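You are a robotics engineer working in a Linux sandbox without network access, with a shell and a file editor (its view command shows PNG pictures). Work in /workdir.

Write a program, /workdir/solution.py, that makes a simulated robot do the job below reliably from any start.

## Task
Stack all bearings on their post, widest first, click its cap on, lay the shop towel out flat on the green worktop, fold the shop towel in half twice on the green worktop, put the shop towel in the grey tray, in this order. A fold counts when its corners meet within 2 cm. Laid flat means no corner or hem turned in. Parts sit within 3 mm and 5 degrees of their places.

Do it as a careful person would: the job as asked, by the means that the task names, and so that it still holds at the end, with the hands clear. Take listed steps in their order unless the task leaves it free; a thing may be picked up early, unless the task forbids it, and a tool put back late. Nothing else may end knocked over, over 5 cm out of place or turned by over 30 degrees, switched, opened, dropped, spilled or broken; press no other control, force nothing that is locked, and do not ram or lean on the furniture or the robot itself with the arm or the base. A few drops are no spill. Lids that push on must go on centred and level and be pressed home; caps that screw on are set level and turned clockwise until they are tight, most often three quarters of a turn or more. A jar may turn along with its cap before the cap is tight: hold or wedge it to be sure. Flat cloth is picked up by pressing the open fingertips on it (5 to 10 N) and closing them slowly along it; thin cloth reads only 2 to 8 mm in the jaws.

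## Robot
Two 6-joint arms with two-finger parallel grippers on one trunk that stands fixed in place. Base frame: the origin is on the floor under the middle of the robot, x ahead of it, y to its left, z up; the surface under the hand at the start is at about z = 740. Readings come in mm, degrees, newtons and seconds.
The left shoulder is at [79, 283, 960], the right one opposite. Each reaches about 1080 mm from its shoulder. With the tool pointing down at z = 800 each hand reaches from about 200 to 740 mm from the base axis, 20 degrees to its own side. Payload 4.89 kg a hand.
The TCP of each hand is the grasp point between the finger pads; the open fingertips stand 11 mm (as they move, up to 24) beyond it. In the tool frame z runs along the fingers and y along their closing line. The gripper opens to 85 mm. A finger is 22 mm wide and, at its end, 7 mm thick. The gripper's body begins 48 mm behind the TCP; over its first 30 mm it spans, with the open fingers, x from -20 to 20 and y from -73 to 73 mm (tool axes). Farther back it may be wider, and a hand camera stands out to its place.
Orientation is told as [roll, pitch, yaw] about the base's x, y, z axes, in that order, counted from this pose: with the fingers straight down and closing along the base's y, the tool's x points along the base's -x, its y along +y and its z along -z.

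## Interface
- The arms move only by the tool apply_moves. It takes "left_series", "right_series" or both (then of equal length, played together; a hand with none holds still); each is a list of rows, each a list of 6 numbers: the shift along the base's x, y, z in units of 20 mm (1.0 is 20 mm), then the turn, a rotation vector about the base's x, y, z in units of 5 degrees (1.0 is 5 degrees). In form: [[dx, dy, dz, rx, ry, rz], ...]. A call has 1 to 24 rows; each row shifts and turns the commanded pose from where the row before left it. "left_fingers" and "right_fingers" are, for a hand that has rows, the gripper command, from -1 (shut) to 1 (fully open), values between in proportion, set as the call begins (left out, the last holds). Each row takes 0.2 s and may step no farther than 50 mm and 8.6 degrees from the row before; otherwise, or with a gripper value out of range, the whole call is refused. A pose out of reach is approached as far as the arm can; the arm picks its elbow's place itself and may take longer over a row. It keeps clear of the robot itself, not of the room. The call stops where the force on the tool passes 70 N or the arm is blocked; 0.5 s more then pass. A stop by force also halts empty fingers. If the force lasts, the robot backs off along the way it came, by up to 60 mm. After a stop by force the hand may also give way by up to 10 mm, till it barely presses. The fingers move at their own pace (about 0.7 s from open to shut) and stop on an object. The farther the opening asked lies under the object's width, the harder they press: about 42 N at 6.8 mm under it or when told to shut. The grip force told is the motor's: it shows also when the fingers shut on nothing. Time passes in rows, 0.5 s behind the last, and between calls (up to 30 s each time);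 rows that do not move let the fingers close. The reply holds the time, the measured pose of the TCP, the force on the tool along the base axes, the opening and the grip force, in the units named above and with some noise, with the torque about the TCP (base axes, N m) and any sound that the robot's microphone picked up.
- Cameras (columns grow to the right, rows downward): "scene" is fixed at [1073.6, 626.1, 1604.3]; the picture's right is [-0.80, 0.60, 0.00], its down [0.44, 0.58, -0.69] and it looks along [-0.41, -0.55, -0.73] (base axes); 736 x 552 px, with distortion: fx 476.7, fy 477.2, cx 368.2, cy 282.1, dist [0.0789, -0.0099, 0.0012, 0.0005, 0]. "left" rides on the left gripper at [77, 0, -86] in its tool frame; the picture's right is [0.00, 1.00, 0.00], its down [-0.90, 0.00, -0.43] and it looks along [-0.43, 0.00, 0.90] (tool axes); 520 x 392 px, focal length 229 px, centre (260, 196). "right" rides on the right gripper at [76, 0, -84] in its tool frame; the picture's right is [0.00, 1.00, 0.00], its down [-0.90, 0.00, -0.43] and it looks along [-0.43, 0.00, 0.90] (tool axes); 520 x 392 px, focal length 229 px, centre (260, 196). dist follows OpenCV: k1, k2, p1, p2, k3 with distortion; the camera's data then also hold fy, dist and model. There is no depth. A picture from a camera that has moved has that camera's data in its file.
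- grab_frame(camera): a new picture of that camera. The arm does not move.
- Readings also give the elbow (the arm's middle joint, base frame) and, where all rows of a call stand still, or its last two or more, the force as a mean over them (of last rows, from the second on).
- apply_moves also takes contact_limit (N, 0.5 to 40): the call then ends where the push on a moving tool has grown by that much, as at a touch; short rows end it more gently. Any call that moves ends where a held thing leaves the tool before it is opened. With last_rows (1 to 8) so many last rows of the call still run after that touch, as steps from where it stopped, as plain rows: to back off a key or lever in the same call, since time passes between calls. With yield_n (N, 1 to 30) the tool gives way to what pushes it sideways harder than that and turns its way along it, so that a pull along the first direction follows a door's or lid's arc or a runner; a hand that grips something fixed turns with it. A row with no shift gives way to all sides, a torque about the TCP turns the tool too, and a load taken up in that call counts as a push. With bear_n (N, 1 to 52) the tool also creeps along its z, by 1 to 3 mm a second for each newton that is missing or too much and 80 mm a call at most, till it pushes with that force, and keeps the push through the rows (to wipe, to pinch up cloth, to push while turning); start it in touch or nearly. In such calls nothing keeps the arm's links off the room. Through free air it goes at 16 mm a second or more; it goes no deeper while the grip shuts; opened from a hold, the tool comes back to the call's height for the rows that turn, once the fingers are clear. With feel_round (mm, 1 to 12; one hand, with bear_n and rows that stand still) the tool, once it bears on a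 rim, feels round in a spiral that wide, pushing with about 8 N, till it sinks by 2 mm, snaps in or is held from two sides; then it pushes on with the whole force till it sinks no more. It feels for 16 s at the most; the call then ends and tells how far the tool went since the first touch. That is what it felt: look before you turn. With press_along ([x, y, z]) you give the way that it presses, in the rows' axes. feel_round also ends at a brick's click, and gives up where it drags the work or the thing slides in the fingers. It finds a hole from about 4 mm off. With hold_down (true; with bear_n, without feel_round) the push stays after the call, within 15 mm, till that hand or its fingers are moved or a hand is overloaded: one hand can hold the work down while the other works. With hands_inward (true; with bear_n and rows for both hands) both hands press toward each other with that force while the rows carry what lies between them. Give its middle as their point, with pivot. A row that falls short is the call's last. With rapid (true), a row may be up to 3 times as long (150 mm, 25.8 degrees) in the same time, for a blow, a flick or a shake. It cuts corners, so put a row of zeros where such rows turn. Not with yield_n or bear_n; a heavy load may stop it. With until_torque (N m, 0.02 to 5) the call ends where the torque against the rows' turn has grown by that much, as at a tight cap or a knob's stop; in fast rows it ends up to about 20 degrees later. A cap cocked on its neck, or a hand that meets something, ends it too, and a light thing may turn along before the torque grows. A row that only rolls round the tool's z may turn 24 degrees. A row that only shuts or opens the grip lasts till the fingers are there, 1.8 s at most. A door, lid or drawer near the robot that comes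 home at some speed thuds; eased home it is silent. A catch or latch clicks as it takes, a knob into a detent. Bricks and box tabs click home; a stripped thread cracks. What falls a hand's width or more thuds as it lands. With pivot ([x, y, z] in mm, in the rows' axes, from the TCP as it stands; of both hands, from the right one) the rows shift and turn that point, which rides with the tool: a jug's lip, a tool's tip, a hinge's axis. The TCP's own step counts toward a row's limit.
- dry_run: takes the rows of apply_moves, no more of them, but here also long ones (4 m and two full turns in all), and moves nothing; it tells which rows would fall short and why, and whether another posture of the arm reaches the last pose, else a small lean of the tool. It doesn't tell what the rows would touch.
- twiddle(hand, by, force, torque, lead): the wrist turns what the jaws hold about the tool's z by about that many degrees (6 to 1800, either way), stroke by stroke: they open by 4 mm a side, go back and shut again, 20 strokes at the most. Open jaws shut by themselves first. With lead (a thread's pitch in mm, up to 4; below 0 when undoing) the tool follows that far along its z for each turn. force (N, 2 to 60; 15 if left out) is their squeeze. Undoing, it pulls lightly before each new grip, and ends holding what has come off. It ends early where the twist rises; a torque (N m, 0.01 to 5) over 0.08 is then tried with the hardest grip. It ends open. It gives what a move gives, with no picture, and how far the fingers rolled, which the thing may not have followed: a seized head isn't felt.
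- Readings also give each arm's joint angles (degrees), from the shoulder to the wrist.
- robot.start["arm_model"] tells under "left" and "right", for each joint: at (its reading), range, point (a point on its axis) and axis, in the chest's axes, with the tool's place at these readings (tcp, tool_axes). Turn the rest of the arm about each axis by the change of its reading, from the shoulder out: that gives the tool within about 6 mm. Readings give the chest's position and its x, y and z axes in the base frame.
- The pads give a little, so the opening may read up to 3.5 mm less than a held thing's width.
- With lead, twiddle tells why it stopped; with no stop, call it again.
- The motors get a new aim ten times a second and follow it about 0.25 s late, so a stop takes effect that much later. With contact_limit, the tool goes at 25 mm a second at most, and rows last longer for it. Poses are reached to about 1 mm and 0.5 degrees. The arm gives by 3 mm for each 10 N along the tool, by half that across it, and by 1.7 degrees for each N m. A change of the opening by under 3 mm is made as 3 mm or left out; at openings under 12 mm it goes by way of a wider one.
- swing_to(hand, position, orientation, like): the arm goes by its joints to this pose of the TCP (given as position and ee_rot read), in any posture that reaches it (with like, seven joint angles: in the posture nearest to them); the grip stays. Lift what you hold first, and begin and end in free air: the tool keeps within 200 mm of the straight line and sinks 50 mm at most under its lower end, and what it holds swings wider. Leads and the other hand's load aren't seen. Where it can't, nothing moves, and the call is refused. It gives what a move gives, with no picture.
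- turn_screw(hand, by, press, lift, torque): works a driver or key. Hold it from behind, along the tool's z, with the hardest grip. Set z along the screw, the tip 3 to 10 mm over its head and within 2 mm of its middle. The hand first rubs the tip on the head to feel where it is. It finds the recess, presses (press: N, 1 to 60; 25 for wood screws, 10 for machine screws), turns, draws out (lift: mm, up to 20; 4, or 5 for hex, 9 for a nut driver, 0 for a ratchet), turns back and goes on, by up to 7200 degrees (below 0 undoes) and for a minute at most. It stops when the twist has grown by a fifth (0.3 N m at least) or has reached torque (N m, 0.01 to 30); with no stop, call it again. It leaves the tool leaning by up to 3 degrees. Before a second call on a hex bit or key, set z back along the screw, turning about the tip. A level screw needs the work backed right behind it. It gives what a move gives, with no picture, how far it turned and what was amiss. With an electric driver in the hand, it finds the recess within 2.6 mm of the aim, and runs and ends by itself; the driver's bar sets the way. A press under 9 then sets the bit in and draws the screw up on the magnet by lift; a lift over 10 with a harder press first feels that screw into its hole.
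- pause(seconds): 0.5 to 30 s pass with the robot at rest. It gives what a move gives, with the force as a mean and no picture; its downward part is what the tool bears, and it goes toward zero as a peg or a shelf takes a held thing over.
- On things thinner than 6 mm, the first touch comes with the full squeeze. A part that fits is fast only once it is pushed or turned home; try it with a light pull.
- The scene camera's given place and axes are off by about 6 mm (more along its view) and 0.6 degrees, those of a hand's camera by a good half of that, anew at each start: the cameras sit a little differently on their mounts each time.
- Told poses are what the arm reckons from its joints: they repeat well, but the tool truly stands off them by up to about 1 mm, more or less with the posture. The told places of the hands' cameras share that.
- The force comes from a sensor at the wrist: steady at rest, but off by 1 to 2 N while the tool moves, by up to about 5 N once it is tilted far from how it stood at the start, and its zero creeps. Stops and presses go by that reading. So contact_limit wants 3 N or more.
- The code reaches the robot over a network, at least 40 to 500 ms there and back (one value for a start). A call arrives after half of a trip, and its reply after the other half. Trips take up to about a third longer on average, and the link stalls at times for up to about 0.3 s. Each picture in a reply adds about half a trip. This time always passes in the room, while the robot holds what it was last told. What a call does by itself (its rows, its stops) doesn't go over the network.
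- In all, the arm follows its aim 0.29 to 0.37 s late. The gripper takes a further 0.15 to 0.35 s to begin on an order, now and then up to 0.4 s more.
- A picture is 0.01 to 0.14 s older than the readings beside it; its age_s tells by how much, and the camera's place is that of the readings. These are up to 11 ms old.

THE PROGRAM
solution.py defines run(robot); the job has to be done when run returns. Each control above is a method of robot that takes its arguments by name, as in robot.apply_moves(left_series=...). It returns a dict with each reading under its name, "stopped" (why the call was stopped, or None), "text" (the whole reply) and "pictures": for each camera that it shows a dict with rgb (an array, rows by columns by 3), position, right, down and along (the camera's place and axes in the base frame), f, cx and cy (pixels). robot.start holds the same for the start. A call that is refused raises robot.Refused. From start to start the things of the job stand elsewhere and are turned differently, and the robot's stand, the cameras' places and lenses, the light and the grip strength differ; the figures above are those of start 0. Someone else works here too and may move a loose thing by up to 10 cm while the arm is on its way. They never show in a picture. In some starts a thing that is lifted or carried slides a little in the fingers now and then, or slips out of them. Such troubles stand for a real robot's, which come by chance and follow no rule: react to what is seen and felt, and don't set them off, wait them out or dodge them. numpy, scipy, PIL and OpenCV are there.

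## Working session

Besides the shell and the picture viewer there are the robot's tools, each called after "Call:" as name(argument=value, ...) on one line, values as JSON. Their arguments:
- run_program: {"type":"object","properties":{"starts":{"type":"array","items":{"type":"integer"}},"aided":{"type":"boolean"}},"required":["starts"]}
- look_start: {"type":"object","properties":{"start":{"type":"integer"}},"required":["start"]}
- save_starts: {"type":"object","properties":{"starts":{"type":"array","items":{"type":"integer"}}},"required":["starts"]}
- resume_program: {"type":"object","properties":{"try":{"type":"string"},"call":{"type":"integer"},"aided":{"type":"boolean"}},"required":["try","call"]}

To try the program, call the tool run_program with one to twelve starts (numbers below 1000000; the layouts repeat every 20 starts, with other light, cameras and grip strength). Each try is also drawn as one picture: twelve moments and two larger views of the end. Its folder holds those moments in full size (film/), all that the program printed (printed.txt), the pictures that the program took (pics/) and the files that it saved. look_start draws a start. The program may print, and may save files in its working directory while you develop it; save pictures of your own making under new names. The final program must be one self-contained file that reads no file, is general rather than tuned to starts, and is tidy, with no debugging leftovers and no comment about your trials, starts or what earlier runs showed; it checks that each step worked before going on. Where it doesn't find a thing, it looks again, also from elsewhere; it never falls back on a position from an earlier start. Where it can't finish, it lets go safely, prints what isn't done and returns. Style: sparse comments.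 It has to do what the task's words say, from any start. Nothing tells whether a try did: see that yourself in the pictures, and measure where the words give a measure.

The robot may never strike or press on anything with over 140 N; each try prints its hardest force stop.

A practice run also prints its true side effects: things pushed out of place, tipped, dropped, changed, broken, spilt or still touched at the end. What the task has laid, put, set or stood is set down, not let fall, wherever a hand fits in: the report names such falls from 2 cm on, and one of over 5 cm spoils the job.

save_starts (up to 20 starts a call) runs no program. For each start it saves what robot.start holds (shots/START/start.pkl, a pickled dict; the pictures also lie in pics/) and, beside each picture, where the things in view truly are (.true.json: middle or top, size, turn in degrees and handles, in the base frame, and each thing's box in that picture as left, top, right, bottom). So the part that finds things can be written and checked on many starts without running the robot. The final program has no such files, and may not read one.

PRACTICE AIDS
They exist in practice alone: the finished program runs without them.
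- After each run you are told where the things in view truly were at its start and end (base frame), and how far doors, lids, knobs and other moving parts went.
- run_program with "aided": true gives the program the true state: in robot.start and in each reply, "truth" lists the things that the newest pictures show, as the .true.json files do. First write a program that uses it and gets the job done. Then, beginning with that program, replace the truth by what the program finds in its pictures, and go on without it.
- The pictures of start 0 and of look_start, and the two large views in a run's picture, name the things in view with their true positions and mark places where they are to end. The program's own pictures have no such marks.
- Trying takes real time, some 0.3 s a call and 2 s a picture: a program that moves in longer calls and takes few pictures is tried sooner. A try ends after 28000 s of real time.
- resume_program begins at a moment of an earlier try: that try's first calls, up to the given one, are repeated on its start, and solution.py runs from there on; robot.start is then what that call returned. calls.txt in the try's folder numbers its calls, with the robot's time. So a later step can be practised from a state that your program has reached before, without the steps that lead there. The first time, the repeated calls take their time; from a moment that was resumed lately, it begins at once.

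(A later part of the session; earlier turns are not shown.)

```bash
cd /workdir; cat src/p6_towel.py
```

```text
LAYER = 1.4
GATHER = 24.0


class ClothHands:
    """What the two hands do with cloth."""

    def __init__(self, rig, bench):
        self.rig, self.bench = rig, bench
        self.touch = TOP + tip_reach(0)

    @staticmethod
    def hold(point, inward, depth=19.0, width=44.0, layers=1, kind=None, worth=0.0):
        """A pinch at the towel's outline: one finger just outside it, the other pushing cloth against it."""
        return Item(point=point, inward=inward, xy=point + depth * inward, width=width, layers=layers, kind=kind, worth=worth)

    def stances(self, hand, hold, later=0.0):
        """Poses for a pinch, the outer finger lower by the cloth's thickness; first the one that suits a later turn."""
        middle = self.rig.neutral_yaw(hand, hold.xy) - later / 2
        yaw = middle + wrap(heading(hold.inward) + 90 - middle, 180)
        lean = np.degrees((hold.layers - 0.6) * LAYER / (hold.width + 7))
        poses = [pose(hold.xy, self.touch, y, roll=lean * (direction(y + 90) @ hold.inward))
                 for y in (yaw, yaw - 180 * np.sign(yaw - middle))]
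        return [p for p in poses if abs(p[5] - middle) + abs(later) / 2 < 172 and self.bench.clear(p, hold.width)]

    def arrange(self, holds, later=None, sequel=None):
        """Poses for taking the holds such that the arms can also follow the sequel, or None."""
        options = [self.stances(hand, hold, (later or {}).get(hand, 0.0)) for hand, hold in holds.items()]
        for choice in itertools.product(*options):
            poses = dict(zip(holds, choice))
            after = sequel(poses) if sequel else dict.fromkeys(poses, ())
            if after and self.rig.reaches({hand: [shifted(p, dz=HOVER), p, *after[hand]] for hand, p in poses.items()}):
                return poses
        return None

    def hover(self, poses, openings):
        return self.rig.travel({hand: shifted(p, dz=HOVER) for hand, p in poses.items()}, openings)

    def pinch(self, holds, poses):
        """From above, presses the fingertips on the cloth and shuts them; True if every hand has cloth."""
        rig, todo = self.rig, dict(poses)
        for attempt in range(3):
            widths = {hand: holds[hand].width + 6 * attempt for hand in todo}
            rig.move({h: [shifted(p, dz=25), at_height(p, TOP + 4 + LAYER * holds[h].layers + tip_reach(widths[h]))]
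                      for h, p in todo.items()}, widths, step=32)
            rig.stay(todo, 6, bear_n=8)
            rig.stay(todo, 3, dict.fromkeys(todo, 0), bear_n=8)
            rig.move({hand: shifted(p, dz=14) for hand, p in todo.items()}, dict.fromkeys(todo, 0), step=8)
            todo = {h: shifted(p, *(2 * holds[h].inward)) for h, p in todo.items() if not self.has_cloth(h)}
            if not todo:
                return True
        return False

    def has_cloth(self, hand):
        return self.rig.opening(hand) > 0.95

    def let_go(self, hands, opening=32):
        self.rig.grip(dict.fromkeys(hands, opening))
        self.rig.move({h: at_height(self.rig.pose(h), max(self.touch + HOVER, self.rig.pose(h)[2])) for h in hands})

    def glide(self, ends, rows):
        """Moves from pose to pose in a number of rows, starting and ending gently."""
        starts = {hand: self.rig.pose(hand) for hand in ends}
        return self.rig.follow({h: starts[h] + eased(rows)[:, None] * (p - starts[h]) for h, p in ends.items()})

    def stretch(self, limit):
        """Draws the hands apart till the cloth is taut; gives their distance."""
        rig = self.rig
        ends = {hand: rig.pose(hand) for hand in HANDS}
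        chord = (ends["left"] - ends["right"])[:2]
        extra = (limit - norm(chord)) / 2
        if extra > 2:
            rig.move({h: shifted(p, *(SIDE[h] * extra * unit(chord))) for h, p in ends.items()}, step=6, contact_limit=3.5)
        return norm((rig.pose("left") - rig.pose("right"))[:2])

    def smooth(self, corner, middle, layers):
        """One hand holds the towel down while the other strokes a turned-up corner outward."""
        rig, out = self.rig, -corner.inward
        for wiper, holder in sorted((HANDS, HANDS[::-1]), key=lambda hands: -SIDE[hands[0]] * out[1]):
            start = corner.tip - 62 * out
            pin = middle - max(0.0, 175 - norm(start - middle)) * out
            for beyond in (12, 0):
                end = corner.tip + beyond * out
                holds = {wiper: self.hold(end, out, 0, 0, 0.6), holder: self.hold(pin, out, 0, 0, 0.6)}
                ways = lambda p: {wiper: [shifted(p[wiper], *(start - end))], holder: [p[holder]]}
                poses = self.arrange(holds, sequel=ways)
                if not poses:
                    continue
                stroke = shifted(poses[wiper], dz=2.8 + LAYER * layers)
                down = {wiper: shifted(stroke, *(start - end)), holder: shifted(poses[holder], dz=LAYER * layers - 2.2)}
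                if not self.hover(down, dict.fromkeys(HANDS, 0)):
                    return False
                rig.move({hand: [shifted(p, dz=40), shifted(p, dz=12), shifted(p, dz=4), p] for hand, p in down.items()})
                rig.move({wiper: stroke}, step=12)
                rig.move({wiper: [shifted(stroke, dz=30), shifted(stroke, dz=HOVER)],
                          holder: [down[holder], shifted(down[holder], dz=HOVER)]})
                return True
        return False


class TowelJob(ClothHands):
    """Flattens the towel, folds it twice and puts it in the tray."""

    def __init__(self, rig, bench):
        super().__init__(rig, bench)
        self.chance = np.random.default_rng(1)
        self.placed = []

    def survey(self):
        rig, bench = self.rig, self.bench
        x, y = bench.spot
        rig.travel({"left": PARK["left"], "right": pose((max(x - 70, 380), y), 1090, pitch=8)}, dict.fromkeys(HANDS, 85))
        views = [rig.look("right")]
        rig.travel({"right": pose((min(x + 190, 760), y), 1070, pitch=5)})
        views.append(rig.look("right"))
        cloth = Cloth(Plan(views, (bench.front - 20, y - 330), (x + 380, y + 330), TOP + 2))
        dbg_views("survey", views, spot=bench.spot, front=bench.front, mount=rig.mount)
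        dbg_towel("survey")
        if not cloth.found:
            raise Unfinished("the towel is not in sight")
        dbg("survey", rig.state["clock"], cloth.cover, np.round(cloth.sides), np.array([c.blunt for c in cloth.frame]), [(c.tip.round(), round(c.quality, 2), c.kind) for c in cloth.corners if c.quality > 0.3])
        dbg_cloth(cloth)
        return cloth

    @staticmethod
    def is_open(cloth):
        return cloth.cover > 0.92 and min(cloth.sides) > 0.93 * TOWEL and max(cloth.sides) < 1.05 * TOWEL

    def is_flat(self, cloth):
        return cloth.cover > 0.95 and min(cloth.sides) > 0.955 * TOWEL and self.is_open(cloth) and all(
            corner.blunt < 9.5 for corner in cloth.frame)

    def holds(self, cloth):
        """Places to take the towel by: its corners, as far as they are known, and points of its outline."""
        if self.is_open(cloth):
            tips = [min(cloth.edge, key=lambda p: norm(p - c.tip)) for c in cloth.frame]
            return [self.hold(tip, c.inward, kind=k % 2, worth=0.7) for k, (tip, c) in enumerate(zip(tips, cloth.frame))], []
        corners = [self.hold(c.tip, c.inward, kind=c.kind, worth=min(c.quality, 0.7) / 0.7)
                   for c in cloth.corners if c.quality > 0.36]
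        for place, kind in self.placed:
            near = cloth.edge[np.linalg.norm(cloth.edge - place, axis=1) < 45]
            if len(near) and all(norm(c.point - place) > 60 for c in corners):
                point = min(near[::3], key=lambda p: cloth.around(p)[1])
                corners.append(self.hold(point, cloth.around(point)[0], 22, 50, kind=kind, worth=0.6))
        others = []
        for point in cloth.edge[::20]:
            inward, share = cloth.around(point)
            if share < 0.53 and all(norm(c.point - point) > 70 for c in corners):
                others.append(self.hold(point, inward, 22, 54, worth=0.5 - share))
        return corners, others

    def pairs(self, cloth):
        """Holds for the left and the right hand, the most promising first."""
        corners, others = self.holds(cloth)
        rated = []
        for a, b in itertools.combinations(corners + others, 2):
            chord = b.xy - a.xy
            if norm(chord) < 150:
                continue
            rating = a.worth + b.worth + min(norm(chord), 330) / 400 + self.chance.normal(0, 0.05)
            hem = a.kind is not None and b.kind is not None
            if hem and (a.kind == b.kind or norm(chord) > TOWEL + 10):
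                continue
            if a.kind is not None:
                rating += 2.0 if hem else 0.8 * min(abs(unit(chord) @ perp(unit(cloth.centre - a.xy))), 0.55) / 0.55
            for left, right in ((a, b), (b, a)):
                across = unit(left.xy - right.xy)
                flips = (cloth.centre - left.xy) @ perp(across) < 0
                if across[1] > -0.35:
                    rated.append((rating + 0.25 * across[1] + 0.7 * (hem and flips), {"left": left, "right": right}, flips))
        return [entry[1:] for entry in sorted(rated, key=lambda r: -r[0])]

    @staticmethod
    def turns(holds, flips):
        """How far each wrist turns between taking the towel and laying it out."""
        chord = holds["left"].xy - holds["right"].xy
        slants = {hand: wrap(heading(hold.inward) - heading(chord) + 90) for hand, hold in holds.items()}
        return {hand: wrap(90 - heading(chord)) - 2 * slant * (flips and abs(slant) < 70) for hand, slant in slants.items()}

    def abreast(self, centre, z, span, angle, yaws):
        """Poses of the hands at the ends of a chord that points from the right hand to the left."""
        poses = {}
        for hand, yaw in yaws.items():
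            xy = centre + SIDE[hand] * span / 2 * direction(angle)
            middle = self.rig.neutral_yaw(hand, xy)
            poses[hand] = pose(xy, z, np.clip(yaw, middle - 168, middle + 168))
        return poses

    def lifting(self, poses, turns):
        """The way from a pinch up to where the towel hangs free, across the place for it."""
        chord = (poses["left"] - poses["right"])[:2]
        start, angle, span = (poses["left"] + poses["right"])[:2] / 2, heading(chord), norm(chord)
        x, y = self.bench.spot
        aloft, slack = np.array([max(x - 150, 400), y]), max(min(span, 300), 0.8 * span)
        path = [self.abreast(start + t * (aloft - start), self.touch + 14 + min(1.0, 0.25 + t) * (TOWEL + 6),
                             span + t * (slack - span), angle + t * wrap(90 - angle),
                             {hand: poses[hand][5] + t * turns[hand] for hand in HANDS}) for t in np.r_[0, eased(10)]]
        return {hand: [p[hand] for p in path] for hand in HANDS}

    def laying(self, span, yaws):
        """The way that draws the hanging towel out on the worktop, away from the robot."""
        x, y = self.bench.spot
        end, high, low = x + TOWEL / 2 - GATHER, self.touch + TOWEL + 20, self.touch + RELEASE
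        path = [self.abreast(np.array([end - (1 - t) * (TOWEL + 45), y]), high + min(1.0, 1.03 * t) * (low - high),
                             min(span, np.interp(t, (0.45, 0.8), (span, TOWEL + 10))), 90, yaws) for t in np.r_[0, eased(22)]]
        return {hand: [p[hand] for p in path] for hand in yaws}

    def spread(self, cloth):
        """Takes the towel by two points, stretches it in the air and draws it out on the worktop."""
        rig = self.rig
        for holds, flips in self.pairs(cloth)[:16]:
            turns = self.turns(holds, flips)

            def sequel(poses):
                up = self.lifting(poses, turns)
                down = self.laying(350, {hand: poses[hand][5] + turns[hand] for hand in HANDS})
                return {hand: [up[hand][5], up[hand][-1], down[hand][0], down[hand][-1]] for hand in HANDS}

            poses = self.arrange(holds, turns, sequel)
            if poses:
                break
        else:
            return False
        dbg("spread", [(h.xy.round(), h.kind, round(h.worth, 2)) for h in holds.values()], turns, flips)
        self.placed = []
        if not self.hover(poses, {hand: holds[hand].width for hand in HANDS}):
            return True
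        self.pinch(holds, poses)
        if any(map(self.has_cloth, HANDS)):
            rig.follow(self.lifting(poses, turns))
        if all(map(self.has_cloth, HANDS)):
            self.stretch(1.4 * TOWEL)
        holding = [hand for hand in HANDS if self.has_cloth(hand)]
        span = norm((rig.pose("left") - rig.pose("right"))[:2]) - 8 if len(holding) == 2 else 0.0
        dbg("   taut", span, holding)
        if len(holding) == 1:
            rig.travel({hand: PARK[hand] for hand in HANDS if hand not in holding})
        if holding:
            path = self.laying(span, {hand: poses[hand][5] + turns[hand] for hand in holding})
            self.glide({hand: way[0] for hand, way in path.items()}, 7)
            rig.follow({hand: way[:1] * 2 + way for hand, way in path.items()})
            self.placed = [(rig.pose(hand)[:2] + (12, 12 * SIDE[hand]), holds[hand].kind) for hand in holding
                           if holds[hand].kind is not None and self.has_cloth(hand)]
        self.let_go(HANDS)
        return True

    def flatten(self, tries):
        for _ in range(tries):
            cloth = self.survey()
            if self.is_open(cloth) and not self.is_flat(cloth):
                turned = [corner for corner in cloth.frame if corner.blunt > 8]
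                if [corner for corner in turned if self.smooth(corner, cloth.centre, 1)]:
                    cloth = self.survey()
            if self.is_flat(cloth):
                return cloth
            self.spread(cloth)
        return self.survey()

    def arc(self, starts, ends, shares):
        """Poses on the way of a fold, at shares of it."""
        height = 0.42 * np.mean([norm((ends[hand] - starts[hand])[:2]) for hand in HANDS])
        inward = unit((starts["right"] - starts["left"])[:2])
        return {hand: [shifted(starts[hand] + s * (ends[hand] - starts[hand]), *(SIDE[hand] * 6 * min(1.0, 8 * s, 8 - 8 * s) * inward),
                               dz=height * abs(np.sin(np.pi * s)) ** 0.8) for s in shares] for hand in HANDS}

    def fold(self, cloth, moves, layers):
        """Carries two corners of the frame onto two others; moves holds the pair of corners for each hand."""
        rig = self.rig
        movers, targets = ({hand: cloth.frame[moves[hand][k]] for hand in HANDS} for k in (0, 1))
        holds = {hand: self.hold(c.tip + min(c.blunt, 8) / 2 * c.inward, c.inward, 18, layers=layers) for hand, c in movers.items()}
        turns = {hand: wrap(heading(targets[hand].inward) - heading(movers[hand].inward)) for hand in HANDS}

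        def landing(poses):
            return {hand: pose(targets[hand].tip + 1.41 * GATHER * targets[hand].inward, self.touch + 4 + 2 * layers * LAYER,
                               poses[hand][5] + turns[hand]) for hand in HANDS}

        def sequel(poses):
            ends = landing(poses)
            return all(self.bench.clear(p, 0) for p in ends.values()) and self.arc(poses, ends, (0.5, 1.0))

        poses = self.arrange(holds, turns, sequel)
        if not poses:
            return False
        self.hover(poses, {hand: holds[hand].width for hand in HANDS})
        dbg_views("hover", [rig.look(h) for h in HANDS], mount=rig.mount)
        before = dbg_corners(rig, "before")
        if not self.pinch(holds, poses):
            self.let_go(HANDS, 50)
            return True
        starts, ends = {hand: rig.pose(hand) for hand in HANDS}, landing(poses)
        across = unit((starts["left"] - starts["right"])[:2])
        tension = (rig.force("right") - rig.force("left"))[:2] @ across / 2
        span = norm((starts["left"] - starts["right"])[:2]) - max(0.0, tension - 1)
        pinched = dbg_corners(rig, "pinched")
        shares = eased(22 if layers == 1 else 20)
        pause = int(np.searchsorted(shares, 0.8))
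        rig.follow(self.arc(starts, ends, shares[:pause + 1]))
        dbg_views("mid", [rig.look(h) for h in HANDS], mount=rig.mount)
        mid = dbg_corners(rig, "mid")
        for hand in HANDS:
            along = unit(targets[hand].tip - movers[hand].tip)
            j = np.linalg.norm(before - targets[hand].tip, axis=1).argmin()
            gather = norm(targets[hand].tip - movers[hand].tip) - (targets[hand].tip + pinched[j] - before[j] - starts[hand][:2]) @ along
            ends[hand][:2] = targets[hand].tip + mid[j] - before[j] - gather * along
            dbg("   gather", hand, gather, "shift", pinched[j] - before[j], mid[j] - before[j], "span", span, tension)
        chord = (ends["left"] - ends["right"])[:2]
        for hand in HANDS:
            ends[hand][:2] -= SIDE[hand] * (norm(chord) - span) / 2 * unit(chord)
        rig.follow(self.arc(starts, ends, shares[pause + 1:]))
        dbg_corners(rig, "laid")
        dbg_views("laid", [rig.look(h) for h in HANDS], mount=rig.mount)
        self.let_go(HANDS)
        return True
```

```bash
cd /workdir; ls runs/011_start9 runs/011_start9/film; grep -n "" runs/011_start9/log.txt | cut -c1-260 | tail -95
```

```text
runs/011_start9:
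calls.txt
cloth_00.jpg
cloth_01.jpg
cloth_02.jpg
cloth_03.jpg
cloth_04.jpg
cloth_05.jpg
cloth_06.jpg
cloth_07.jpg
cloth_08.jpg
film
film.png
hover_00.pkl
hover_01.pkl
laid_00.pkl
laid_01.pkl
log.txt
mid_00.pkl
mid_01.pkl
overview_00.pkl
pics
printed.txt
solution.py
survey_00.pkl
survey_01.pkl
survey_02.pkl
survey_03.pkl
survey_04.pkl
survey_05.pkl
survey_06.pkl
survey_07.pkl
tray_00.pkl

runs/011_start9/film:
00_0s.png
01_17s.png
02_33s.png
03_51s.png
04_75s.png
05_87s.png
06_106s.png
07_118s.png
08_142s.png
09_173s.png
10_194s.png
11_222s.png
33:      mv 69.6 2 {'l': 0, 'r': 0}  |l [719.5   7.2 774.6  -0.3   0.1 -40. ] F[-1.2 -0.4 -0.5] o2.9/4 |r [360.5 -11.6 774.9  -0.6   0.3  49.8] F[ 1.3  0.1 -0.1] o2.0/22 
34:      mv 75.1 31   |l [ 486.3   31.9 1175.9    0.    -0.1   93.7] F[ 0.   0.1 -0.7] o2.9/4 |r [ 378.  -260.2 1175.4    0.3   -0.1   44.7] F[0.1 0.2 0.4] o2.0/21 
35:      mv 77.2 31   |l [ 400.5    3.3 1183.8    0.    -0.2  131.1] F[ 0.9  0.1 -0.5] o2.9/4 |r [ 400.3 -296.5 1184.4    0.2    0.2   43.2] F[-0.6  0.4  0.1] o2.0/20 
36:      mv 79.6 22  {'contact_limit': 3.5} |l [ 400.1   35.4 1184.1    0.2   -0.1  131. ] F[ 0.  -0.4 -0.9] o2.9/4 |r [ 400.2 -328.2 1184.2    0.2    0.2   43.2] F[-0.4  0.5  0.5] o2.0/21 stopped in row 7 (left hand): the force on the tool changed by as much 
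37:   taut 355.6 ['left', 'right']
38:      mv 81.7 7   |l [ 268.6   30.7 1184.3   -0.1    0.1  123.1] F[ 0.1 -0.2  0. ] o2.9/4 |r [ 267.8 -325.1 1183.5   -0.2   -0.1   43.2] F[-0.2 -0.3 -0.1] o2.0/21 
39:      mv 87.2 25   |l [707.   30.5 783.1   0.2  -0.3 132.6] F[ 0.2 -0.9  0.1] o2.9/4 |r [ 706.7 -325.6  784.5    0.2   -0.4   43.2] F[-1.   0.   0.2] o2.0/21 
40:      mv 88.2 25   |l [713.3  31.1 784.    0.2  -0.2 132.6] F[-0.3 -0.6 -0.7] o2.9/4 |r [ 713.1 -324.6  784.5    0.1   -0.4   43.2] F[-0.1  0.2  0.4] o2.0/20 
41:      mv 89.8 1 {'l': 32, 'r': 32}  |l [713.3  31.1 784.1   0.2  -0.2 133.1] F[-0.6 -0.5 -0.6] o31.6/0 |r [ 713.1 -324.6  784.6    0.1   -0.4   43.2] F[0.  0.1 0.4] o32.0/0 
42:      mv 91.1 3   |l [713.7  30.9 893.8   0.1  -0.2 133.1] F[ 0.4  0.1 -0.6] o31.6/0 |r [ 713.2 -325.1  894.1    0.1   -0.4   43.2] F[-0.2  0.3  0.2] o32.0/0 
43:      mv 93.8 9 {'l': 85, 'r': 85}  |l [ 430.2  469.2 1050.3    0.     0.1   -0.3] F[1. 0. 0.] o84.8/0 |r [ 466.9 -146.8 1090.3    0.1    8.    -0.2] F[ 0.4  0.1 -0.1] o85.2/0 
44:      mv 95.6 4   |r [ 726.9 -147.3 1070.3   -0.1    5.4    0.4] F[-0.1  0.3  0.8] o85.2/0 
45:   TRUE survey [[740, -338, 746], [348, -324, 741], [366, 64, 752], [728, 27, 759]] 0.99 759.0
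46:survey 95.6 0.98 [398. 394. 396. 392.] [ 1.5  5.7 22.7  1.8] [(array([ 348., -324.]), np.float64(0.83), 1), (array([ 741., -344.]), np.float64(0.65), 1)]
47:      mv 99.3 8 {'l': 0, 'r': 0}  |l [712.4  12.4 898.5  -0.3   0.  -48.3] F[-0.1 -0.2  0.1] o0.0/17 |r [ 550.3 -133.6  893.2    0.    -0.5  -48.4] F[0.  0.4 0.4] o0.0/15 
48:      mv 101.9 5   |l [711.5  10.5 767.3  -0.3   0.  -48.3] F[ 0.7 -0.5  0. ] o0.0/17 |r [ 550.5 -133.1  765.3    0.2    0.3  -48.3] F[-1.3 -0.8  6.7] o0.0/16 
49:      mv 104.0 7   |l [766.2  61.6 767.8   0.1   0.2 -48.3] F[ 0.1 -0.7  0.2] o0.0/17 
50:      mv 105.6 4   |l [767.1  60.4 898.3   0.4  -0.3 -47.8] F[ 0.5 -0.6 -1. ] o0.0/17 |r [ 549.3 -134.5  890.7   -0.2    0.   -48.4] F[ 0.3  0.5 -0.1] o0.0/16 
51:      mv 108.0 8 {'l': 85, 'r': 85}  |l [ 429.9  469.9 1050.    -0.2   -0.2   -0.3] F[ 0.4 -1.1 -0.1] o85.2/0 |r [ 466.3 -147.2 1090.1    0.3    7.9    0.3] F[-0.3  0.   0. ] o85.2/0 
52:      mv 110.6 4   |r [ 726.2 -147.7 1070.9   -0.3    5.3    0.1] F[ 0.2 -0.1  0.3] o85.2/0 
53:   TRUE survey [[740, -338, 746], [348, -324, 741], [366, 64, 752], [753, 46, 757]] 0.99 757.0
54:survey 110.6 0.98 [398. 396. 396. 392.] [2.2 5.7 2.2 1.8] [(array([ 348., -324.]), np.float64(0.83), 1), (array([758.,  52.]), np.float64(0.77), 1), (array([ 741., -344.]), np.float64(0.68), 1)]
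55:FLAT True
56:      mv 115.1 12 {'l': 44, 'r': 44}  |l [ 362.  -310.2  892.7    0.9    0.1  -46.5] F[-0.1 -0.3  0.9] o43.9/0 |r [ 727.6 -327.5  894.3    0.9   -0.2   42. ] F[-0.1 -0.1  0.3] o44.5/0 
57:   TRUE before [[740, -338, 746], [348, -324, 741], [366, 64, 752], [753, 46, 757]] 0.99 757.0
58:      mv 118.3 5 {'l': 44, 'r': 44}  |l [ 361.4 -309.8  768.2    0.4    0.   -46.5] F[ 0.1 -0.6 -0.6] o43.9/0 |r [ 726.2 -330.2  767.2    0.6   -0.3   41.9] F[0.3 0.1 0.5] o44.5/0 
59:      mv 120.2 6  {'bear_n': 8} |l [ 361.8 -310.3  762.2    0.8   -0.1  -46.4] F[-0.7  1.2  6. ] o44.9/2 |r [ 726.5 -330.4  762.9    0.8   -0.3   42. ] F[-0.3 -0.4  6.1] o44.9/1 
60:      mv 126.3 3 {'l': 0, 'r': 0} {'bear_n': 8} |l [ 364.6 -309.8  765.1    0.6   -0.6  -46.3] F[6.8 1.3 8.4] o4.0/5 |r [ 724.6 -329.1  765.7    0.6    0.1   42.1] F[-5.6  0.8  7.5] o2.3/5 
61:      mv 127.4 2 {'l': 0, 'r': 0}  |l [ 361.3 -310.7  773.6    0.6    0.1  -46.5] F[ 6.  -0.6 -0.1] o4.0/5 |r [ 726.4 -328.4  774.7    0.6    0.2   42.1] F[-5.9  0.6  0.2] o2.3/4 
62:   TRUE pinched [[739, -317, 767], [360, -310, 750], [368, 51, 752], [754, 29, 757]] 0.96 767.0
63:      mv 132.3 16   |l [ 390.8   -9.2  858.1    0.7    0.8 -123.1] F[15.2 -0.8  0.4] o4.0/21 |r [723.4 -27.  855.6   0.8  -0.5 116.5] F[-14.    0.3   0.6] o2.0/21 
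64:   TRUE mid [[716, -13, 842], [392, -7, 834], [368, 52, 752], [754, 29, 757]] 0.48 848.0
65:   gather left 26.36 shift [  2. -13.] [  2. -12.] span 360.56 5.97
66:   gather right 30.38 shift [  1. -17.] [  1. -17.] span 360.56 5.97
67:      mv 134.8 6   |l [ 387.8   33.7  772.9    0.9    0.9 -138.4] F[28.2 -2.1  1.3] o4.0/21 |r [737.9   8.1 770.    0.8  -0.9 130.4] F[-28.6   1.5   2.3] o2.3/21 
68:   TRUE laid [[727, 21, 755], [382, 28, 749], [367, 52, 752], [755, 29, 757]] 0.47 760.0
69:      mv 138.3 1 {'l': 32, 'r': 32}  |l [ 394.1   33.4  776.4    1.7    1.6 -137.8] F[ 1.9 -0.1  1.1] o32.0/0 |r [731.4   9.3 770.4   1.7  -1.6 129.8] F[-1.3  0.3  0.7] o32.0/0 
70:      mv 139.6 3   |l [ 378.1   34.5  886.1    1.8    1.6 -137.7] F[ 0.9 -0.3  0.3] o32.0/0 |r [747.2   6.2 895.8   1.7  -1.6 129.8] F[ 0.5 -0.2  0. ] o32.0/0 
71:      mv 142.1 9 {'l': 85, 'r': 85}  |l [ 430.   469.3 1050.7    0.1    0.1    0. ] F[ 0.5 -0.3 -0.3] o85.2/0 |r [ 467.3 -147.1 1090.4    0.     7.7   -0. ] F[0.3 0.4 0.7] o84.8/0 
72:      mv 143.8 4   |r [ 727.  -147.3 1070.6   -0.2    5.8    0.2] F[-0.4  0.   0.7] o84.8/0 
73:   TRUE survey [[722, 20, 768], [412, 67, 766], [369, 52, 753], [752, 31, 757]] 0.47 774.0
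74:survey 143.8 0.47 [203. 389. 192. 399.] [ 2.1 24.4  1.8  3.2] [(array([ 753., -150.]), np.float64(0.77), 1)]
75:GAPS fold1 [ 32.  46. 314. 342. 354. 384.] 0.47
76:      mv 147.0 9 {'l': 0, 'r': 0}  |l [710.2  -2.7 898.4  -0.6   0.3 -48. ] F[ 0.4  0.4 -0.4] o0.0/17 |r [545.4 -54.5 894.2   0.2  -0.6 -48. ] F[-0.3  0.   0.5] o0.0/15 
77:      mv 148.8 5   |l [710.7  -2.4 770.4   0.3  -0.3 -48. ] F[-0.9  0.3  1.5] o0.0/16 |r [545.  -54.6 765.9  -0.1   0.2 -47.9] F[-0.4 -0.9  6.1] o0.0/15 
78:      mv 150.9 7   |l [764.7  47.  769.1   0.3  -0.2 -48. ] F[0.8 0.6 0.5] o0.0/17 
79:      mv 152.4 4   |l [765.5  48.  899.6  -0.5   0.2 -47.5] F[0.6 0.1 0.3] o0.0/17 |r [545.4 -54.9 892.8   0.1  -0.1 -47.9] F[ 0.  -0.2 -0.5] o0.0/15 
80:      mv 154.9 8 {'l': 85, 'r': 85}  |l [ 429.7  469.3 1049.7    0.2   -0.1   -0.2] F[ 0.3 -1.4  0.3] o85.2/0 |r [ 466.3 -147.5 1090.2   -0.1    7.9   -0.1] F[0.3 0.  0.1] o85.2/0 
81:      mv 156.6 4   |r [ 726.9 -147.  1070.1   -0.2    5.2    0. ] F[-0.1  0.3  0.6] o85.2/0 
82:   TRUE survey [[733, 23, 770], [413, 67, 766], [369, 52, 753], [753, 32, 756]] 0.48 770.0
83:survey 156.6 0.47 [202. 390. 193. 401.] [ 1.8 24.6  1.7  4.3] [(array([ 753., -152.]), np.float64(0.72), 1)]
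84:GAPS fold1 wiped [ 22.  46. 323. 342. 365. 385.] 0.48
85:      mv 160.5 9 {'l': 44, 'r': 44}  |l [744.7  28.  895.   -2.4   0.  -48.2] F[ 0.3 -1.1  0.4] o43.9/0 |r [ 737.2 -137.2  893.4    2.3    0.    43.7] F[ 0.1 -0.3  0.4] o43.9/0 
86:   TRUE before [[733, 23, 770], [413, 67, 766], [369, 52, 753], [753, 32, 756]] 0.48 770.0
87:      mv 163.6 5 {'l': 44, 'r': 44}  |l [742.8  25.4 767.8  -2.4   0.  -48.2] F[-0.4 -0.2  1.4] o43.9/0 |r [ 737.5 -140.9  768.7    2.3    0.    43.7] F[-0.2 -0.4  0.5] o43.9/0 
88:      mv 165.6 6  {'bear_n': 8} |l [743.3  24.6 763.   -2.2   0.  -48.8] F[0.3 0.  3.9] o44.5/1 |r [ 737.2 -140.4  762.9    2.2   -0.1   43.3] F[-1.1 -0.4  5.6] o44.5/1 
89:      mv 167.5 3 {'l': 0, 'r': 0} {'bear_n': 8} |l [742.9  23.  765.7  -2.4  -0.5 -48.4] F[-1.2 -4.4  8.6] o2.9/21 |r [ 736.8 -137.3  766.3    2.5   -0.8   43.3] F[-1.2  7.9  9. ] o2.9/21 
90:      mv 168.6 2 {'l': 0, 'r': 0}  |l [743.1  25.4 773.9  -2.6   0.  -48.6] F[ 0.2 -9.  -0.4] o2.3/21 |r [ 737.  -138.7  773.1    2.4    0.3   43.6] F[0.6 8.4 0.4] o2.9/21 
91:   TRUE pinched [[739, 28, 750], [428, 70, 755], [376, 53, 751], [745, 25, 771]] 0.47 771.0
92:      mv 173.2 18   |l [457.5  41.9 869.9  -0.6   0.9  18.6] F[  0.1 -15.6   0.7] o2.9/21 |r [446.4 -98.4 871.    1.    0.6 -30.8] F[ 1.1 15.7  0.4] o4.0/21 
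93:   TRUE mid [[455, 40, 849], [429, 69, 755], [376, 53, 751], [460, 42, 868]] 0.21 868.0
94:   gather left 19.85 shift [7. 1.] [7. 1.] span 156.51 8.7
95:   gather right 22.02 shift [7. 1.] [7. 1.] span 156.51 8.7
96:      mv 175.8 6   |l [396.6  54.4 778.3  -1.    0.5  34.8] F[ -0.9 -27.5  10.3] o3.6/21 |r [385.4 -92.5 778.1   0.8   0.7 -49.7] F[ 5.4 28.5  6.7] o9.6/20 
97:   TRUE laid [[395, 52, 757], [424, 66, 752], [375, 55, 741], [399, 56, 776]] 0.2 776.0
98:      mv 179.4 1 {'l': 32, 'r': 32}  |l [396.2  49.1 781.6  -2.1   1.   34. ] F[ 0.3 -1.3  0.9] o31.6/0 |r [386.1 -88.7 779.8   1.8   1.5 -49.3] F[0.1 1.4 0.8] o32.4/0 
99:      mv 180.7 3   |l [395.7  63.4 885.2  -2.2   1.   34. ] F[0.8 0.  0. ] o31.6/0 |r [ 382.8 -101.   887.2    1.8    1.3  -49.3] F[0. 0. 0.] o32.4/0 
100:      mv 182.8 7 {'l': 85, 'r': 85}  |l [ 430.5  469.6 1050.4   -0.1   -0.2    0.1] F[0.2 0.1 0.3] o84.8/0 |r [ 466.7 -147.7 1090.5    0.     7.9    0.3] F[0.2 0.4 0.1] o85.2/0 
101:      mv 185.4 4   |r [ 726.6 -146.  1070.2   -0.3    5.3   -0.2] F[0.2 0.  0.2] o85.2/0 
102:   TRUE survey [[399, 53, 789], [426, 69, 749], [374, 55, 747], [390, 54, 785]] 0.2 789.0
103:survey 185.4 0.2 [197. 172. 188. 154.] [ 1.6 11.4  0.   2.4] [(array([ 506., -140.]), np.float64(0.33), 1)]
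104:GAPS fold2 [ 9. 16. 25. 31. 39. 54.] 0.2
105:      mv 188.2 4 {'l': 85, 'r': 85}  |l [ 430.4  470.3 1050.1    0.3   -0.1    0.2] F[ 0.3 -0.5  0.7] o84.8/0 |r [ 469.2 -146.8 1089.5    0.1    7.8   -0.2] F[-0.1 -0.3  0.3] o85.2/0 
106:      mv 190.7 4   |r [ 725.7 -147.2 1070.2    0.     5.3   -0.2] F[ 0.1 -0.1  0.1] o85.2/0 
107:   TRUE survey [[399, 53, 789], [426, 69, 749], [374, 55, 747], [390, 54, 785]] 0.2 789.0
108:survey 190.7 0.2 [196. 172. 187. 154.] [ 2.3 10.9  1.2  2.2] [(array([ 505., -139.]), np.float64(0.36), 1)]
109:GAPS fold2 wiped [ 9. 16. 25. 31. 39. 54.] 0.2
110:      mv 194.0 6 {'r': 50}  |r [509.  -35.4 893.5   4.9  -0.4  81.7] F[-0.5  0.1  0.6] o50.4/0 
111:      mv 195.7 5 {'r': 50}  |r [508.2 -36.8 770.9   4.8   0.   81.3] F[ 0.3 -0.2  0.7] o50.4/0 
112:      mv 197.6 6  {'bear_n': 8} |r [507.8 -36.1 762.8   4.5   0.   81.2] F[ 0.1 -1.2  4.6] o51.2/1 
113:      mv 200.1 3 {'r': 0} {'bear_n': 8} |r [508.9 -35.8 767.2   4.6  -0.2  81.2] F[1.7 0.1 8. ] o8.1/14 
114:      mv 201.3 2 {'r': 0}  |r [506.5 -35.9 774.5   4.8   0.4  81.2] F[0.2 0.1 0.3] o6.0/10 
115:      mv 204.0 10   |r [ 401.8  -19.9 1014.     4.9    0.1   81.2] F[-0.1  0.2 -0.5] o4.8/21 
116:   TRUE carry [[392, 66, 800], [439, 57, 878], [424, 33, 838], [402, 50, 835]] 0.08 1026.0
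117:      mv 208.5 18   |r [ 474.1 -282.6 1014.2    0.1   -0.2    0.4] F[-0.4  0.   0.2] o4.4/21 
118:      mv 210.0 4   |r [ 473.8 -282.9  961.9    0.1   -0.2   -0. ] F[ 0.  -0.1  0.4] o4.4/21 
119:   TRUE before rim [[556, -260, 746], [551, -320, 824], [528, -307, 786], [544, -272, 781]] 0.08 974.0
120:      mv 215.3 22   |r [ 474.2 -608.5  781.2   -0.3    0.     0. ] F[-0.6  0.3  8.4] o5.2/21 
121:   TRUE in tray [[558, -420, 747], [546, -513, 745], [531, -488, 747], [572, -456, 747]] 0.25 793.0
122:      mv 218.3 1 {'r': 32}  |r [ 474.1 -608.7  783.    -0.3    0.     0. ] F[0.2 0.1 1.1] o31.6/0 
123:      mv 219.7 3   |r [ 474.3 -608.4  889.3   -0.3   -0.1    0. ] F[0.  0.  0.1] o31.6/0 
124:      mv 221.6 3 {'r': 85}  |r [ 503.8 -512.7 1000.3   -0.1   15.4    0. ] F[ 0.8  0.  -0.1] o85.2/0 
125:   TRUE tray [[559, -423, 747], [547, -516, 745], [531, -489, 747], [574, -459, 746]] 0.27 787.0
126:GAPS tray [31. 39. 52. 63. 72. 94.] 0.27
127:1798192716.49
```

```bash
cd /workdir; python dev/mont.py 3 0.6 runs/011_start9/cloth_0[3-8].jpg; cp pics/m.png pics/a.png; python dev/mont.py 3 0.6 runs/011_start12/cloth_0[3-9].jpg; cp pics/m.png pics/b.png; cat dev/mont.py; ls runs/011_start9/pics | head -50; cat runs/011_start9/printed.txt | head -30
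```

```text
import sys,cv2,numpy as np,os
def mont(ims,cols,out,scale=1,labels=None):
    ims=[cv2.resize(i,None,fx=scale,fy=scale,interpolation=cv2.INTER_CUBIC if scale>1 else cv2.INTER_AREA) for i in ims]
    h=max(i.shape[0] for i in ims); w=max(i.shape[1] for i in ims)
    rows=(len(ims)+cols-1)//cols
    M=np.zeros((rows*h,cols*w,3),np.uint8)
    for k,i in enumerate(ims):
        if i.ndim==2: i=cv2.cvtColor(i,cv2.COLOR_GRAY2BGR)
        i=i.copy()
        if labels: cv2.putText(i,labels[k],(4,16),0,0.5,(0,255,255),1,cv2.LINE_AA)
        M[k//cols*h:k//cols*h+i.shape[0],k%cols*w:k%cols*w+i.shape[1]]=i
    cv2.imwrite(out,M)
if __name__=='__main__':
    cols=int(sys.argv[1]); sc=float(sys.argv[2]); fs=sys.argv[3:]
    mont([cv2.imread(f) for f in fs],cols,'/workdir/pics/m.png',sc,[os.path.basename(f)[:-4] for f in fs])
000_left.json
000_left.png
000_right.json
000_right.png
000_scene.json
000_scene.png
002_left.json
002_left.png
003_right.json
003_right.png
004_left.json
004_left.png
005_right.json
005_right.png
007_left.json
007_left.png
008_right.json
008_right.png
011_left.json
011_left.png
012_right.json
012_right.png
015_right.json
015_right.png
017_right.json
017_right.png
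038_right.json
038_right.png
040_right.json
040_right.png
062_right.json
062_right.png
064_right.json
064_right.png
073_right.json
073_right.png
075_right.json
075_right.png
079_left.json
079_left.png
080_right.json
080_right.png
081_right.json
081_right.png
088_right.json
088_right.png
090_left.json
090_left.png
091_right.json
091_right.png
```

View /workdir/pics/a.png

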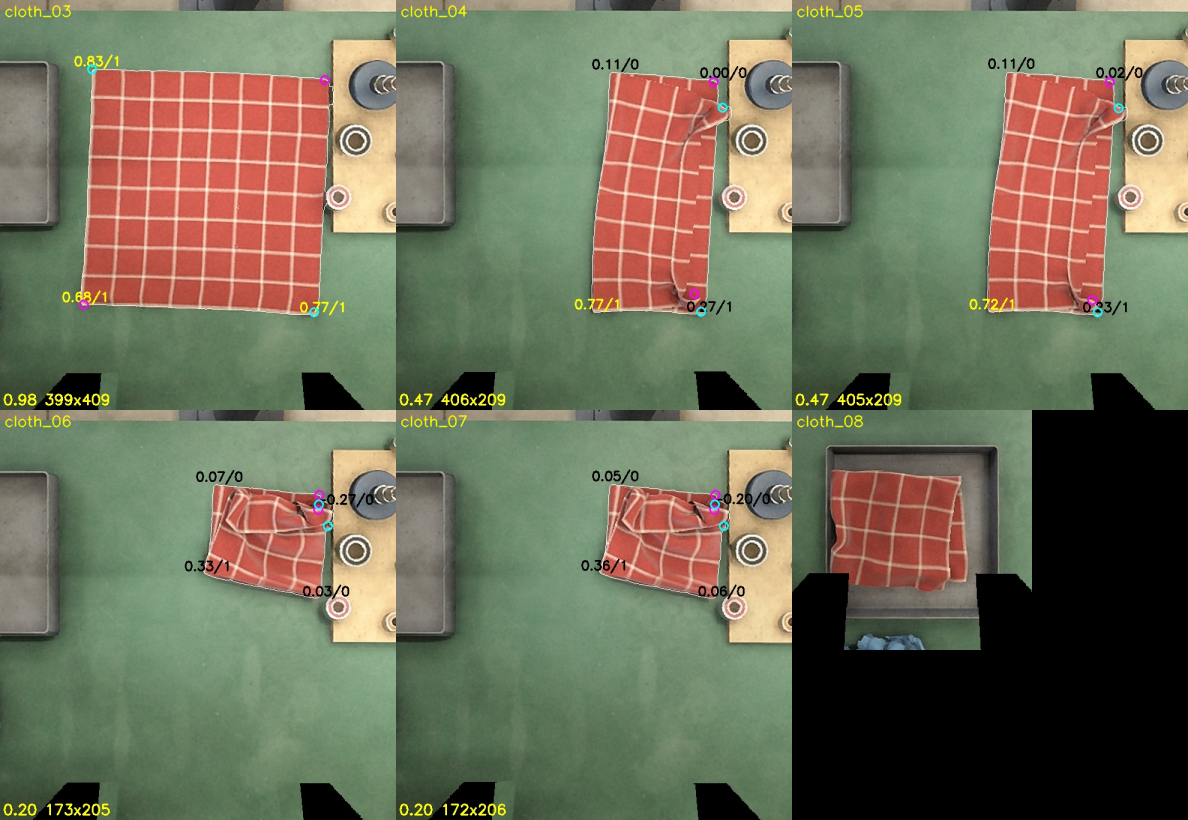

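View /workdir/runs/011_start9/film.png

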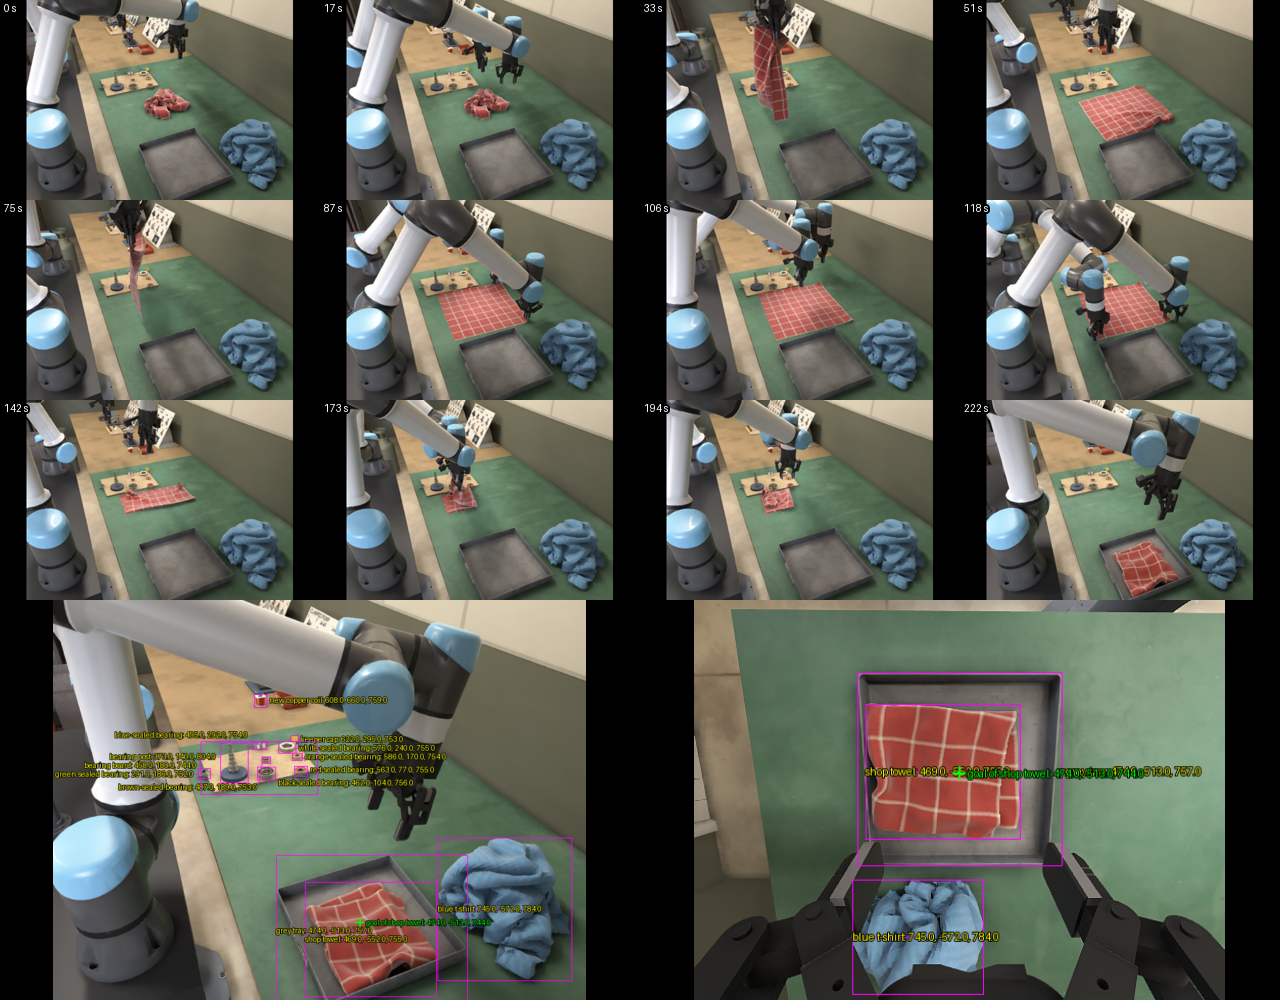

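```bash
cd /workdir; cat dev/m9.py; grep -v "^      mv" runs/009_start0/log.txt | cut -c1-200 | head -40; grep "mv" runs/009_start0/log.txt | cut -c1-220 | head -24
```

```text
def run(robot):
    rig,bench,job=setup(robot)
    rig.travel({'left':pose((450,100),1000),'right':pose((600,-300),1000)},dict.fromkeys(HANDS,44))
    def test(tag,spec):
        out=[]
        opts={}
        for h,(m,inw,t,later) in spec.items():
            mid=rig.neutral_yaw(h,m)-later/2
            y=mid+wrap(inw+90-mid,180)
            opts[h]=[y,y-180*np.sign(y-mid)]
        for yl in opts['left']:
            for yr in opts['right']:
                ways={}
                for h,y in (('left',yl),('right',yr)):
                    m,inw,t,later=spec[h]
                    ways[h]=[pose(m,900,y),pose(m,765,y),pose((np.array(m)+t)/2,910,y+later/2),pose(t,770,y+later)]
                rows=rig.rows(ways,150,45)
                try: txt=robot.dry_run(**{h+'_series':r for h,r in rows.items()})['text']
                except robot.Refused as e: txt='REF '+str(e)
                n=len(rows['left'])
                out.append(f'   {yl:.0f},{yr:.0f} n={n}: '+('OK' if 'fall short' not in txt and 'REF' not in txt else txt[:150].replace('would fall short','').replace('(1 is at the shoulder)','')))
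        dbg(tag); [dbg(o) for o in out]
    for x0,yr in ((388,-437),(438,-375),(330,-390),(330,-300),(480,-388)):
        test(f'A1 {x0} {yr}',{'left':((x0+14,yr+14),45,(x0+23,yr+377),-90),'right':((x0+386,yr+14),135,(x0+377,yr+377),90)})
    for x0,yr in ((388,-437),(330,-300)):
        test(f'A2 near->far {x0} {yr}',{'left':((x0+14,yr+386),-45,(x0+377,yr+377),90),'right':((x0+14,yr+214),45,(x0+377,yr+223),-90)})
        test(f'A2 far->near {x0} {yr}',{'left':((x0+386,yr+386),-135,(x0+23,yr+377),-90),'right':((x0+386,yr+214),135,(x0+23,yr+223),90)})
        test(f'B2 left->right {x0} {yr}',{'left':((x0+14,yr+386),-45,(x0+23,yr+23),-90),'right':((x0+186,yr+386),-135,(x0+177,yr+23),90)})
1798190509.67
   TRUE begin [[868, 19, 741], [480, 43, 751], [462, -346, 743], [823, -343, 758]] 0.99 758.0
   dry: left hand would fall short: row 5, 6 (row 5: joint 3 at its end (1 is at the shoulder); short by 20.0 mm and 1.0 degrees; another posture of the arm reaches the last pose
   dry: left hand would fall short: row 5, 6 (row 5: joint 3 at its end (1 is at the shoulder); short by 20.0 mm and 1.0 degrees; another posture of the arm reaches the last pose
   dry: left hand would fall short: row 5, 6 (row 5: joint 3 at its end (1 is at the shoulder); short by 17.0 mm and 3.0 degrees; another posture of the arm reaches the last pose
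   dry: left hand would fall short: row 5, 6 (row 5: joint 3 at its end (1 is at the shoulder); short by 17.0 mm and 3.0 degrees; another posture of the arm reaches the last pose
no wipe
   TRUE survey [[868, 19, 741], [480, 43, 751], [462, -346, 743], [823, -343, 758]] 0.99 758.0
survey 147.4 0.95 [395.4 392. ] [(array([481.,  48.]), np.float64(0.75), 1), (array([871.,  23.]), np.float64(0.71), 0), (array([ 463., -345.]), np.float64(0.35), 0)]
   TRUE pinched [[856, 28, 741], [489, 27, 765], [481, -342, 753], [812, -335, 758]] 0.96 766.0
   TRUE laid [[857, 29, 741], [842, -13, 763], [783, -338, 752], [812, -335, 758]] 0.5 766.0
   TRUE survey [[857, 28, 741], [862, 7, 750], [778, -346, 752], [817, -336, 760]] 0.5 764.0
survey 181.1 0.47 [201.3 402.4] [(array([676.,  51.]), np.float64(0.77), 0)]
   TRUE survey [[857, 29, 741], [863, 11, 745], [837, -350, 758], [840, -354, 741]] 0.51 758.0
survey 198.6 0.48 [203.2 400.1] [(array([ 648., -351.]), np.float64(0.78), 0), (array([676.,  51.]), np.float64(0.77), 0), (array([ 846., -351.]), np.float64(0.54), 0)]
1798190677.16
      mv 139.4 5 {'l': 85, 'r': 85}  |l [ 428.6  469.8 1050.4    0.1   -0.2    0.3] F[0.1 0.  0.3] o85.1/0 |r [ 501.7 -299.8 1100.     0.    -0.3    0. ] F[-0.7  0.8  0.2] o85.1/0 
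      mv 145.2 3 {'l': 85, 'r': 85}  |l [ 430.6  469.1 1050.     0.     0.5   -0.2] F[-0.3  0.1  0.4] o85.1/0 |r [ 566.8 -165.4 1090.2   -0.2    8.1   -0. ] F[-0.4  0.5  0.3] o85.1/0 
      mv 147.4 3   |r [ 760.1 -164.8 1069.7    0.     5.1    0.1] F[-0.4  0.6  0.5] o85.1/0 
      mv 151.6 9 {'l': 44, 'r': 44}  |l [ 492.6   28.6  904.1    0.    -0.1 -136.9] F[-0.2 -0.1  0.4] o44.4/0 |r [ 481.3 -332.7  905.     0.     0.1  -91.9] F[-0.3  0.2 -0.3] o44.0/0 
      mv 153.7 5 {'l': 44, 'r': 44}  |l [ 493.2   29.4  767.9   -0.1   -0.1 -136.4] F[-0.1 -0.2  0.1] o44.4/0 |r [ 481.6 -332.5  767.4    0.1   -0.2  -91.3] F[-1.1  0.3  0.2] o44.0/0 
      mv 155.9 6  {'bear_n': 8} |l [ 493.6   28.8  761.5    0.4   -0.1 -136.5] F[ 0.  -0.5  4.8] o44.8/1 |r [ 482.2 -332.6  762.7    0.5   -0.2  -91.3] F[-0.8  0.8  5.5] o44.4/1 
      mv 162.4 3 {'l': 0, 'r': 0} {'bear_n': 8} |l [ 493.7   28.7  764.1    0.2   -0.1 -136.5] F[-0.5 -2.1  8.4] o1.9/42 |r [ 480.8 -332.3  765.6    0.3   -0.1  -91.5] F[-1.7  1.1  7.1] o2.2/14 
      mv 163.8 2 {'l': 0, 'r': 0}  |l [ 492.    29.6  774.1   -0.2   -0.1 -136.5] F[-0.2 -0.1  0.1] o1.9/42 |r [ 481.3 -332.7  775.8   -0.4   -0.2  -91.5] F[-0.3  0.3 -0.1] o2.2/14 
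      mv 169.8 22   |l [838.7  -9.1 771.2  -0.2   0.1 -46.7] F[-0.6 -0.3  1. ] o1.9/41 |r [ 783.8 -328.5  775.1    0.5    0.2  -91.5] F[ 1.  -0.3  7.5] o2.2/13 
      mv 173.1 1 {'l': 30, 'r': 30}  |l [838.5  -9.2 771.2  -0.2   0.1 -46.7] F[-0.3 -0.2  0.7] o30.0/0 |r [ 784.4 -328.6  775.8    0.6    0.1  -91.5] F[-0.3 -0.   0.9] o29.6/0 
      mv 174.7 3   |l [838.6  -9.  910.4  -0.2   0.1 -46.7] F[-0.4 -0.3 -0.6] o30.0/0 |r [ 782.6 -327.9  905.9    0.3    0.4  -91.5] F[-0.2  0.5 -0.3] o29.6/0 
      mv 178.7 10 {'l': 85, 'r': 85}  |l [ 429.9  470.8 1050.3    0.4    0.2    0.1] F[-0.2 -0.3  0.1] o85.1/0 |r [ 567.8 -165.1 1089.5   -0.1    7.5   -0.3] F[-0.5  0.6  0.7] o85.1/0 
      mv 181.1 3   |r [ 760.  -165.2 1069.    -0.1    5.6    0.3] F[0.  0.4 0.6] o85.1/0 
      mv 186.6 11 {'l': 0, 'r': 0}  |l [815.9 -30.5 859.4  -0.2   0.2 -46.8] F[ 0.1 -0.3  0.1] o0.0/30 |r [ 752.1 -327.6  860.7   -0.1   -0.2  -91.5] F[-0.6  0.8  0.6] o0.0/33 
      mv 188.4 4   |l [816.4 -29.4 770.2  -0.2  -0.3 -46.7] F[0.3 0.1 0.2] o0.0/30 |r [ 752.  -326.5  769.4   -0.1   -0.2  -91.9] F[-0.6  0.2  0.6] o0.0/34 
      mv 191.2 8   |l [879.1  28.7 768.6   0.2   0.2 -46.7] F[ 0.  -0.2  0.1] o0.0/30 |r [ 838.7 -329.7  768.7    0.1    0.2  -91.4] F[-0.8  0.3  0.4] o0.0/34 
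      mv 192.8 3   |l [878.5  29.2 868.9   0.   -0.1 -46.4] F[ 0.   0.  -0.1] o0.0/31 |r [ 838.1 -329.6  869.1    0.1   -0.3  -92. ] F[-0.4  0.1  0.5] o0.0/34 
      mv 196.4 10 {'l': 85, 'r': 85}  |l [ 430.   469.9 1050.     0.1   -0.3   -0.1] F[ 0.  -0.2  0.1] o85.1/0 |r [ 568.3 -164.6 1090.1    0.1    8.3    0.3] F[0.2 1.  0.7] o85.1/0 
      mv 198.6 3   |r [ 759.8 -164.3 1069.8   -0.1    5.3   -0.2] F[0.3 0.7 0.3] o85.1/0 
```

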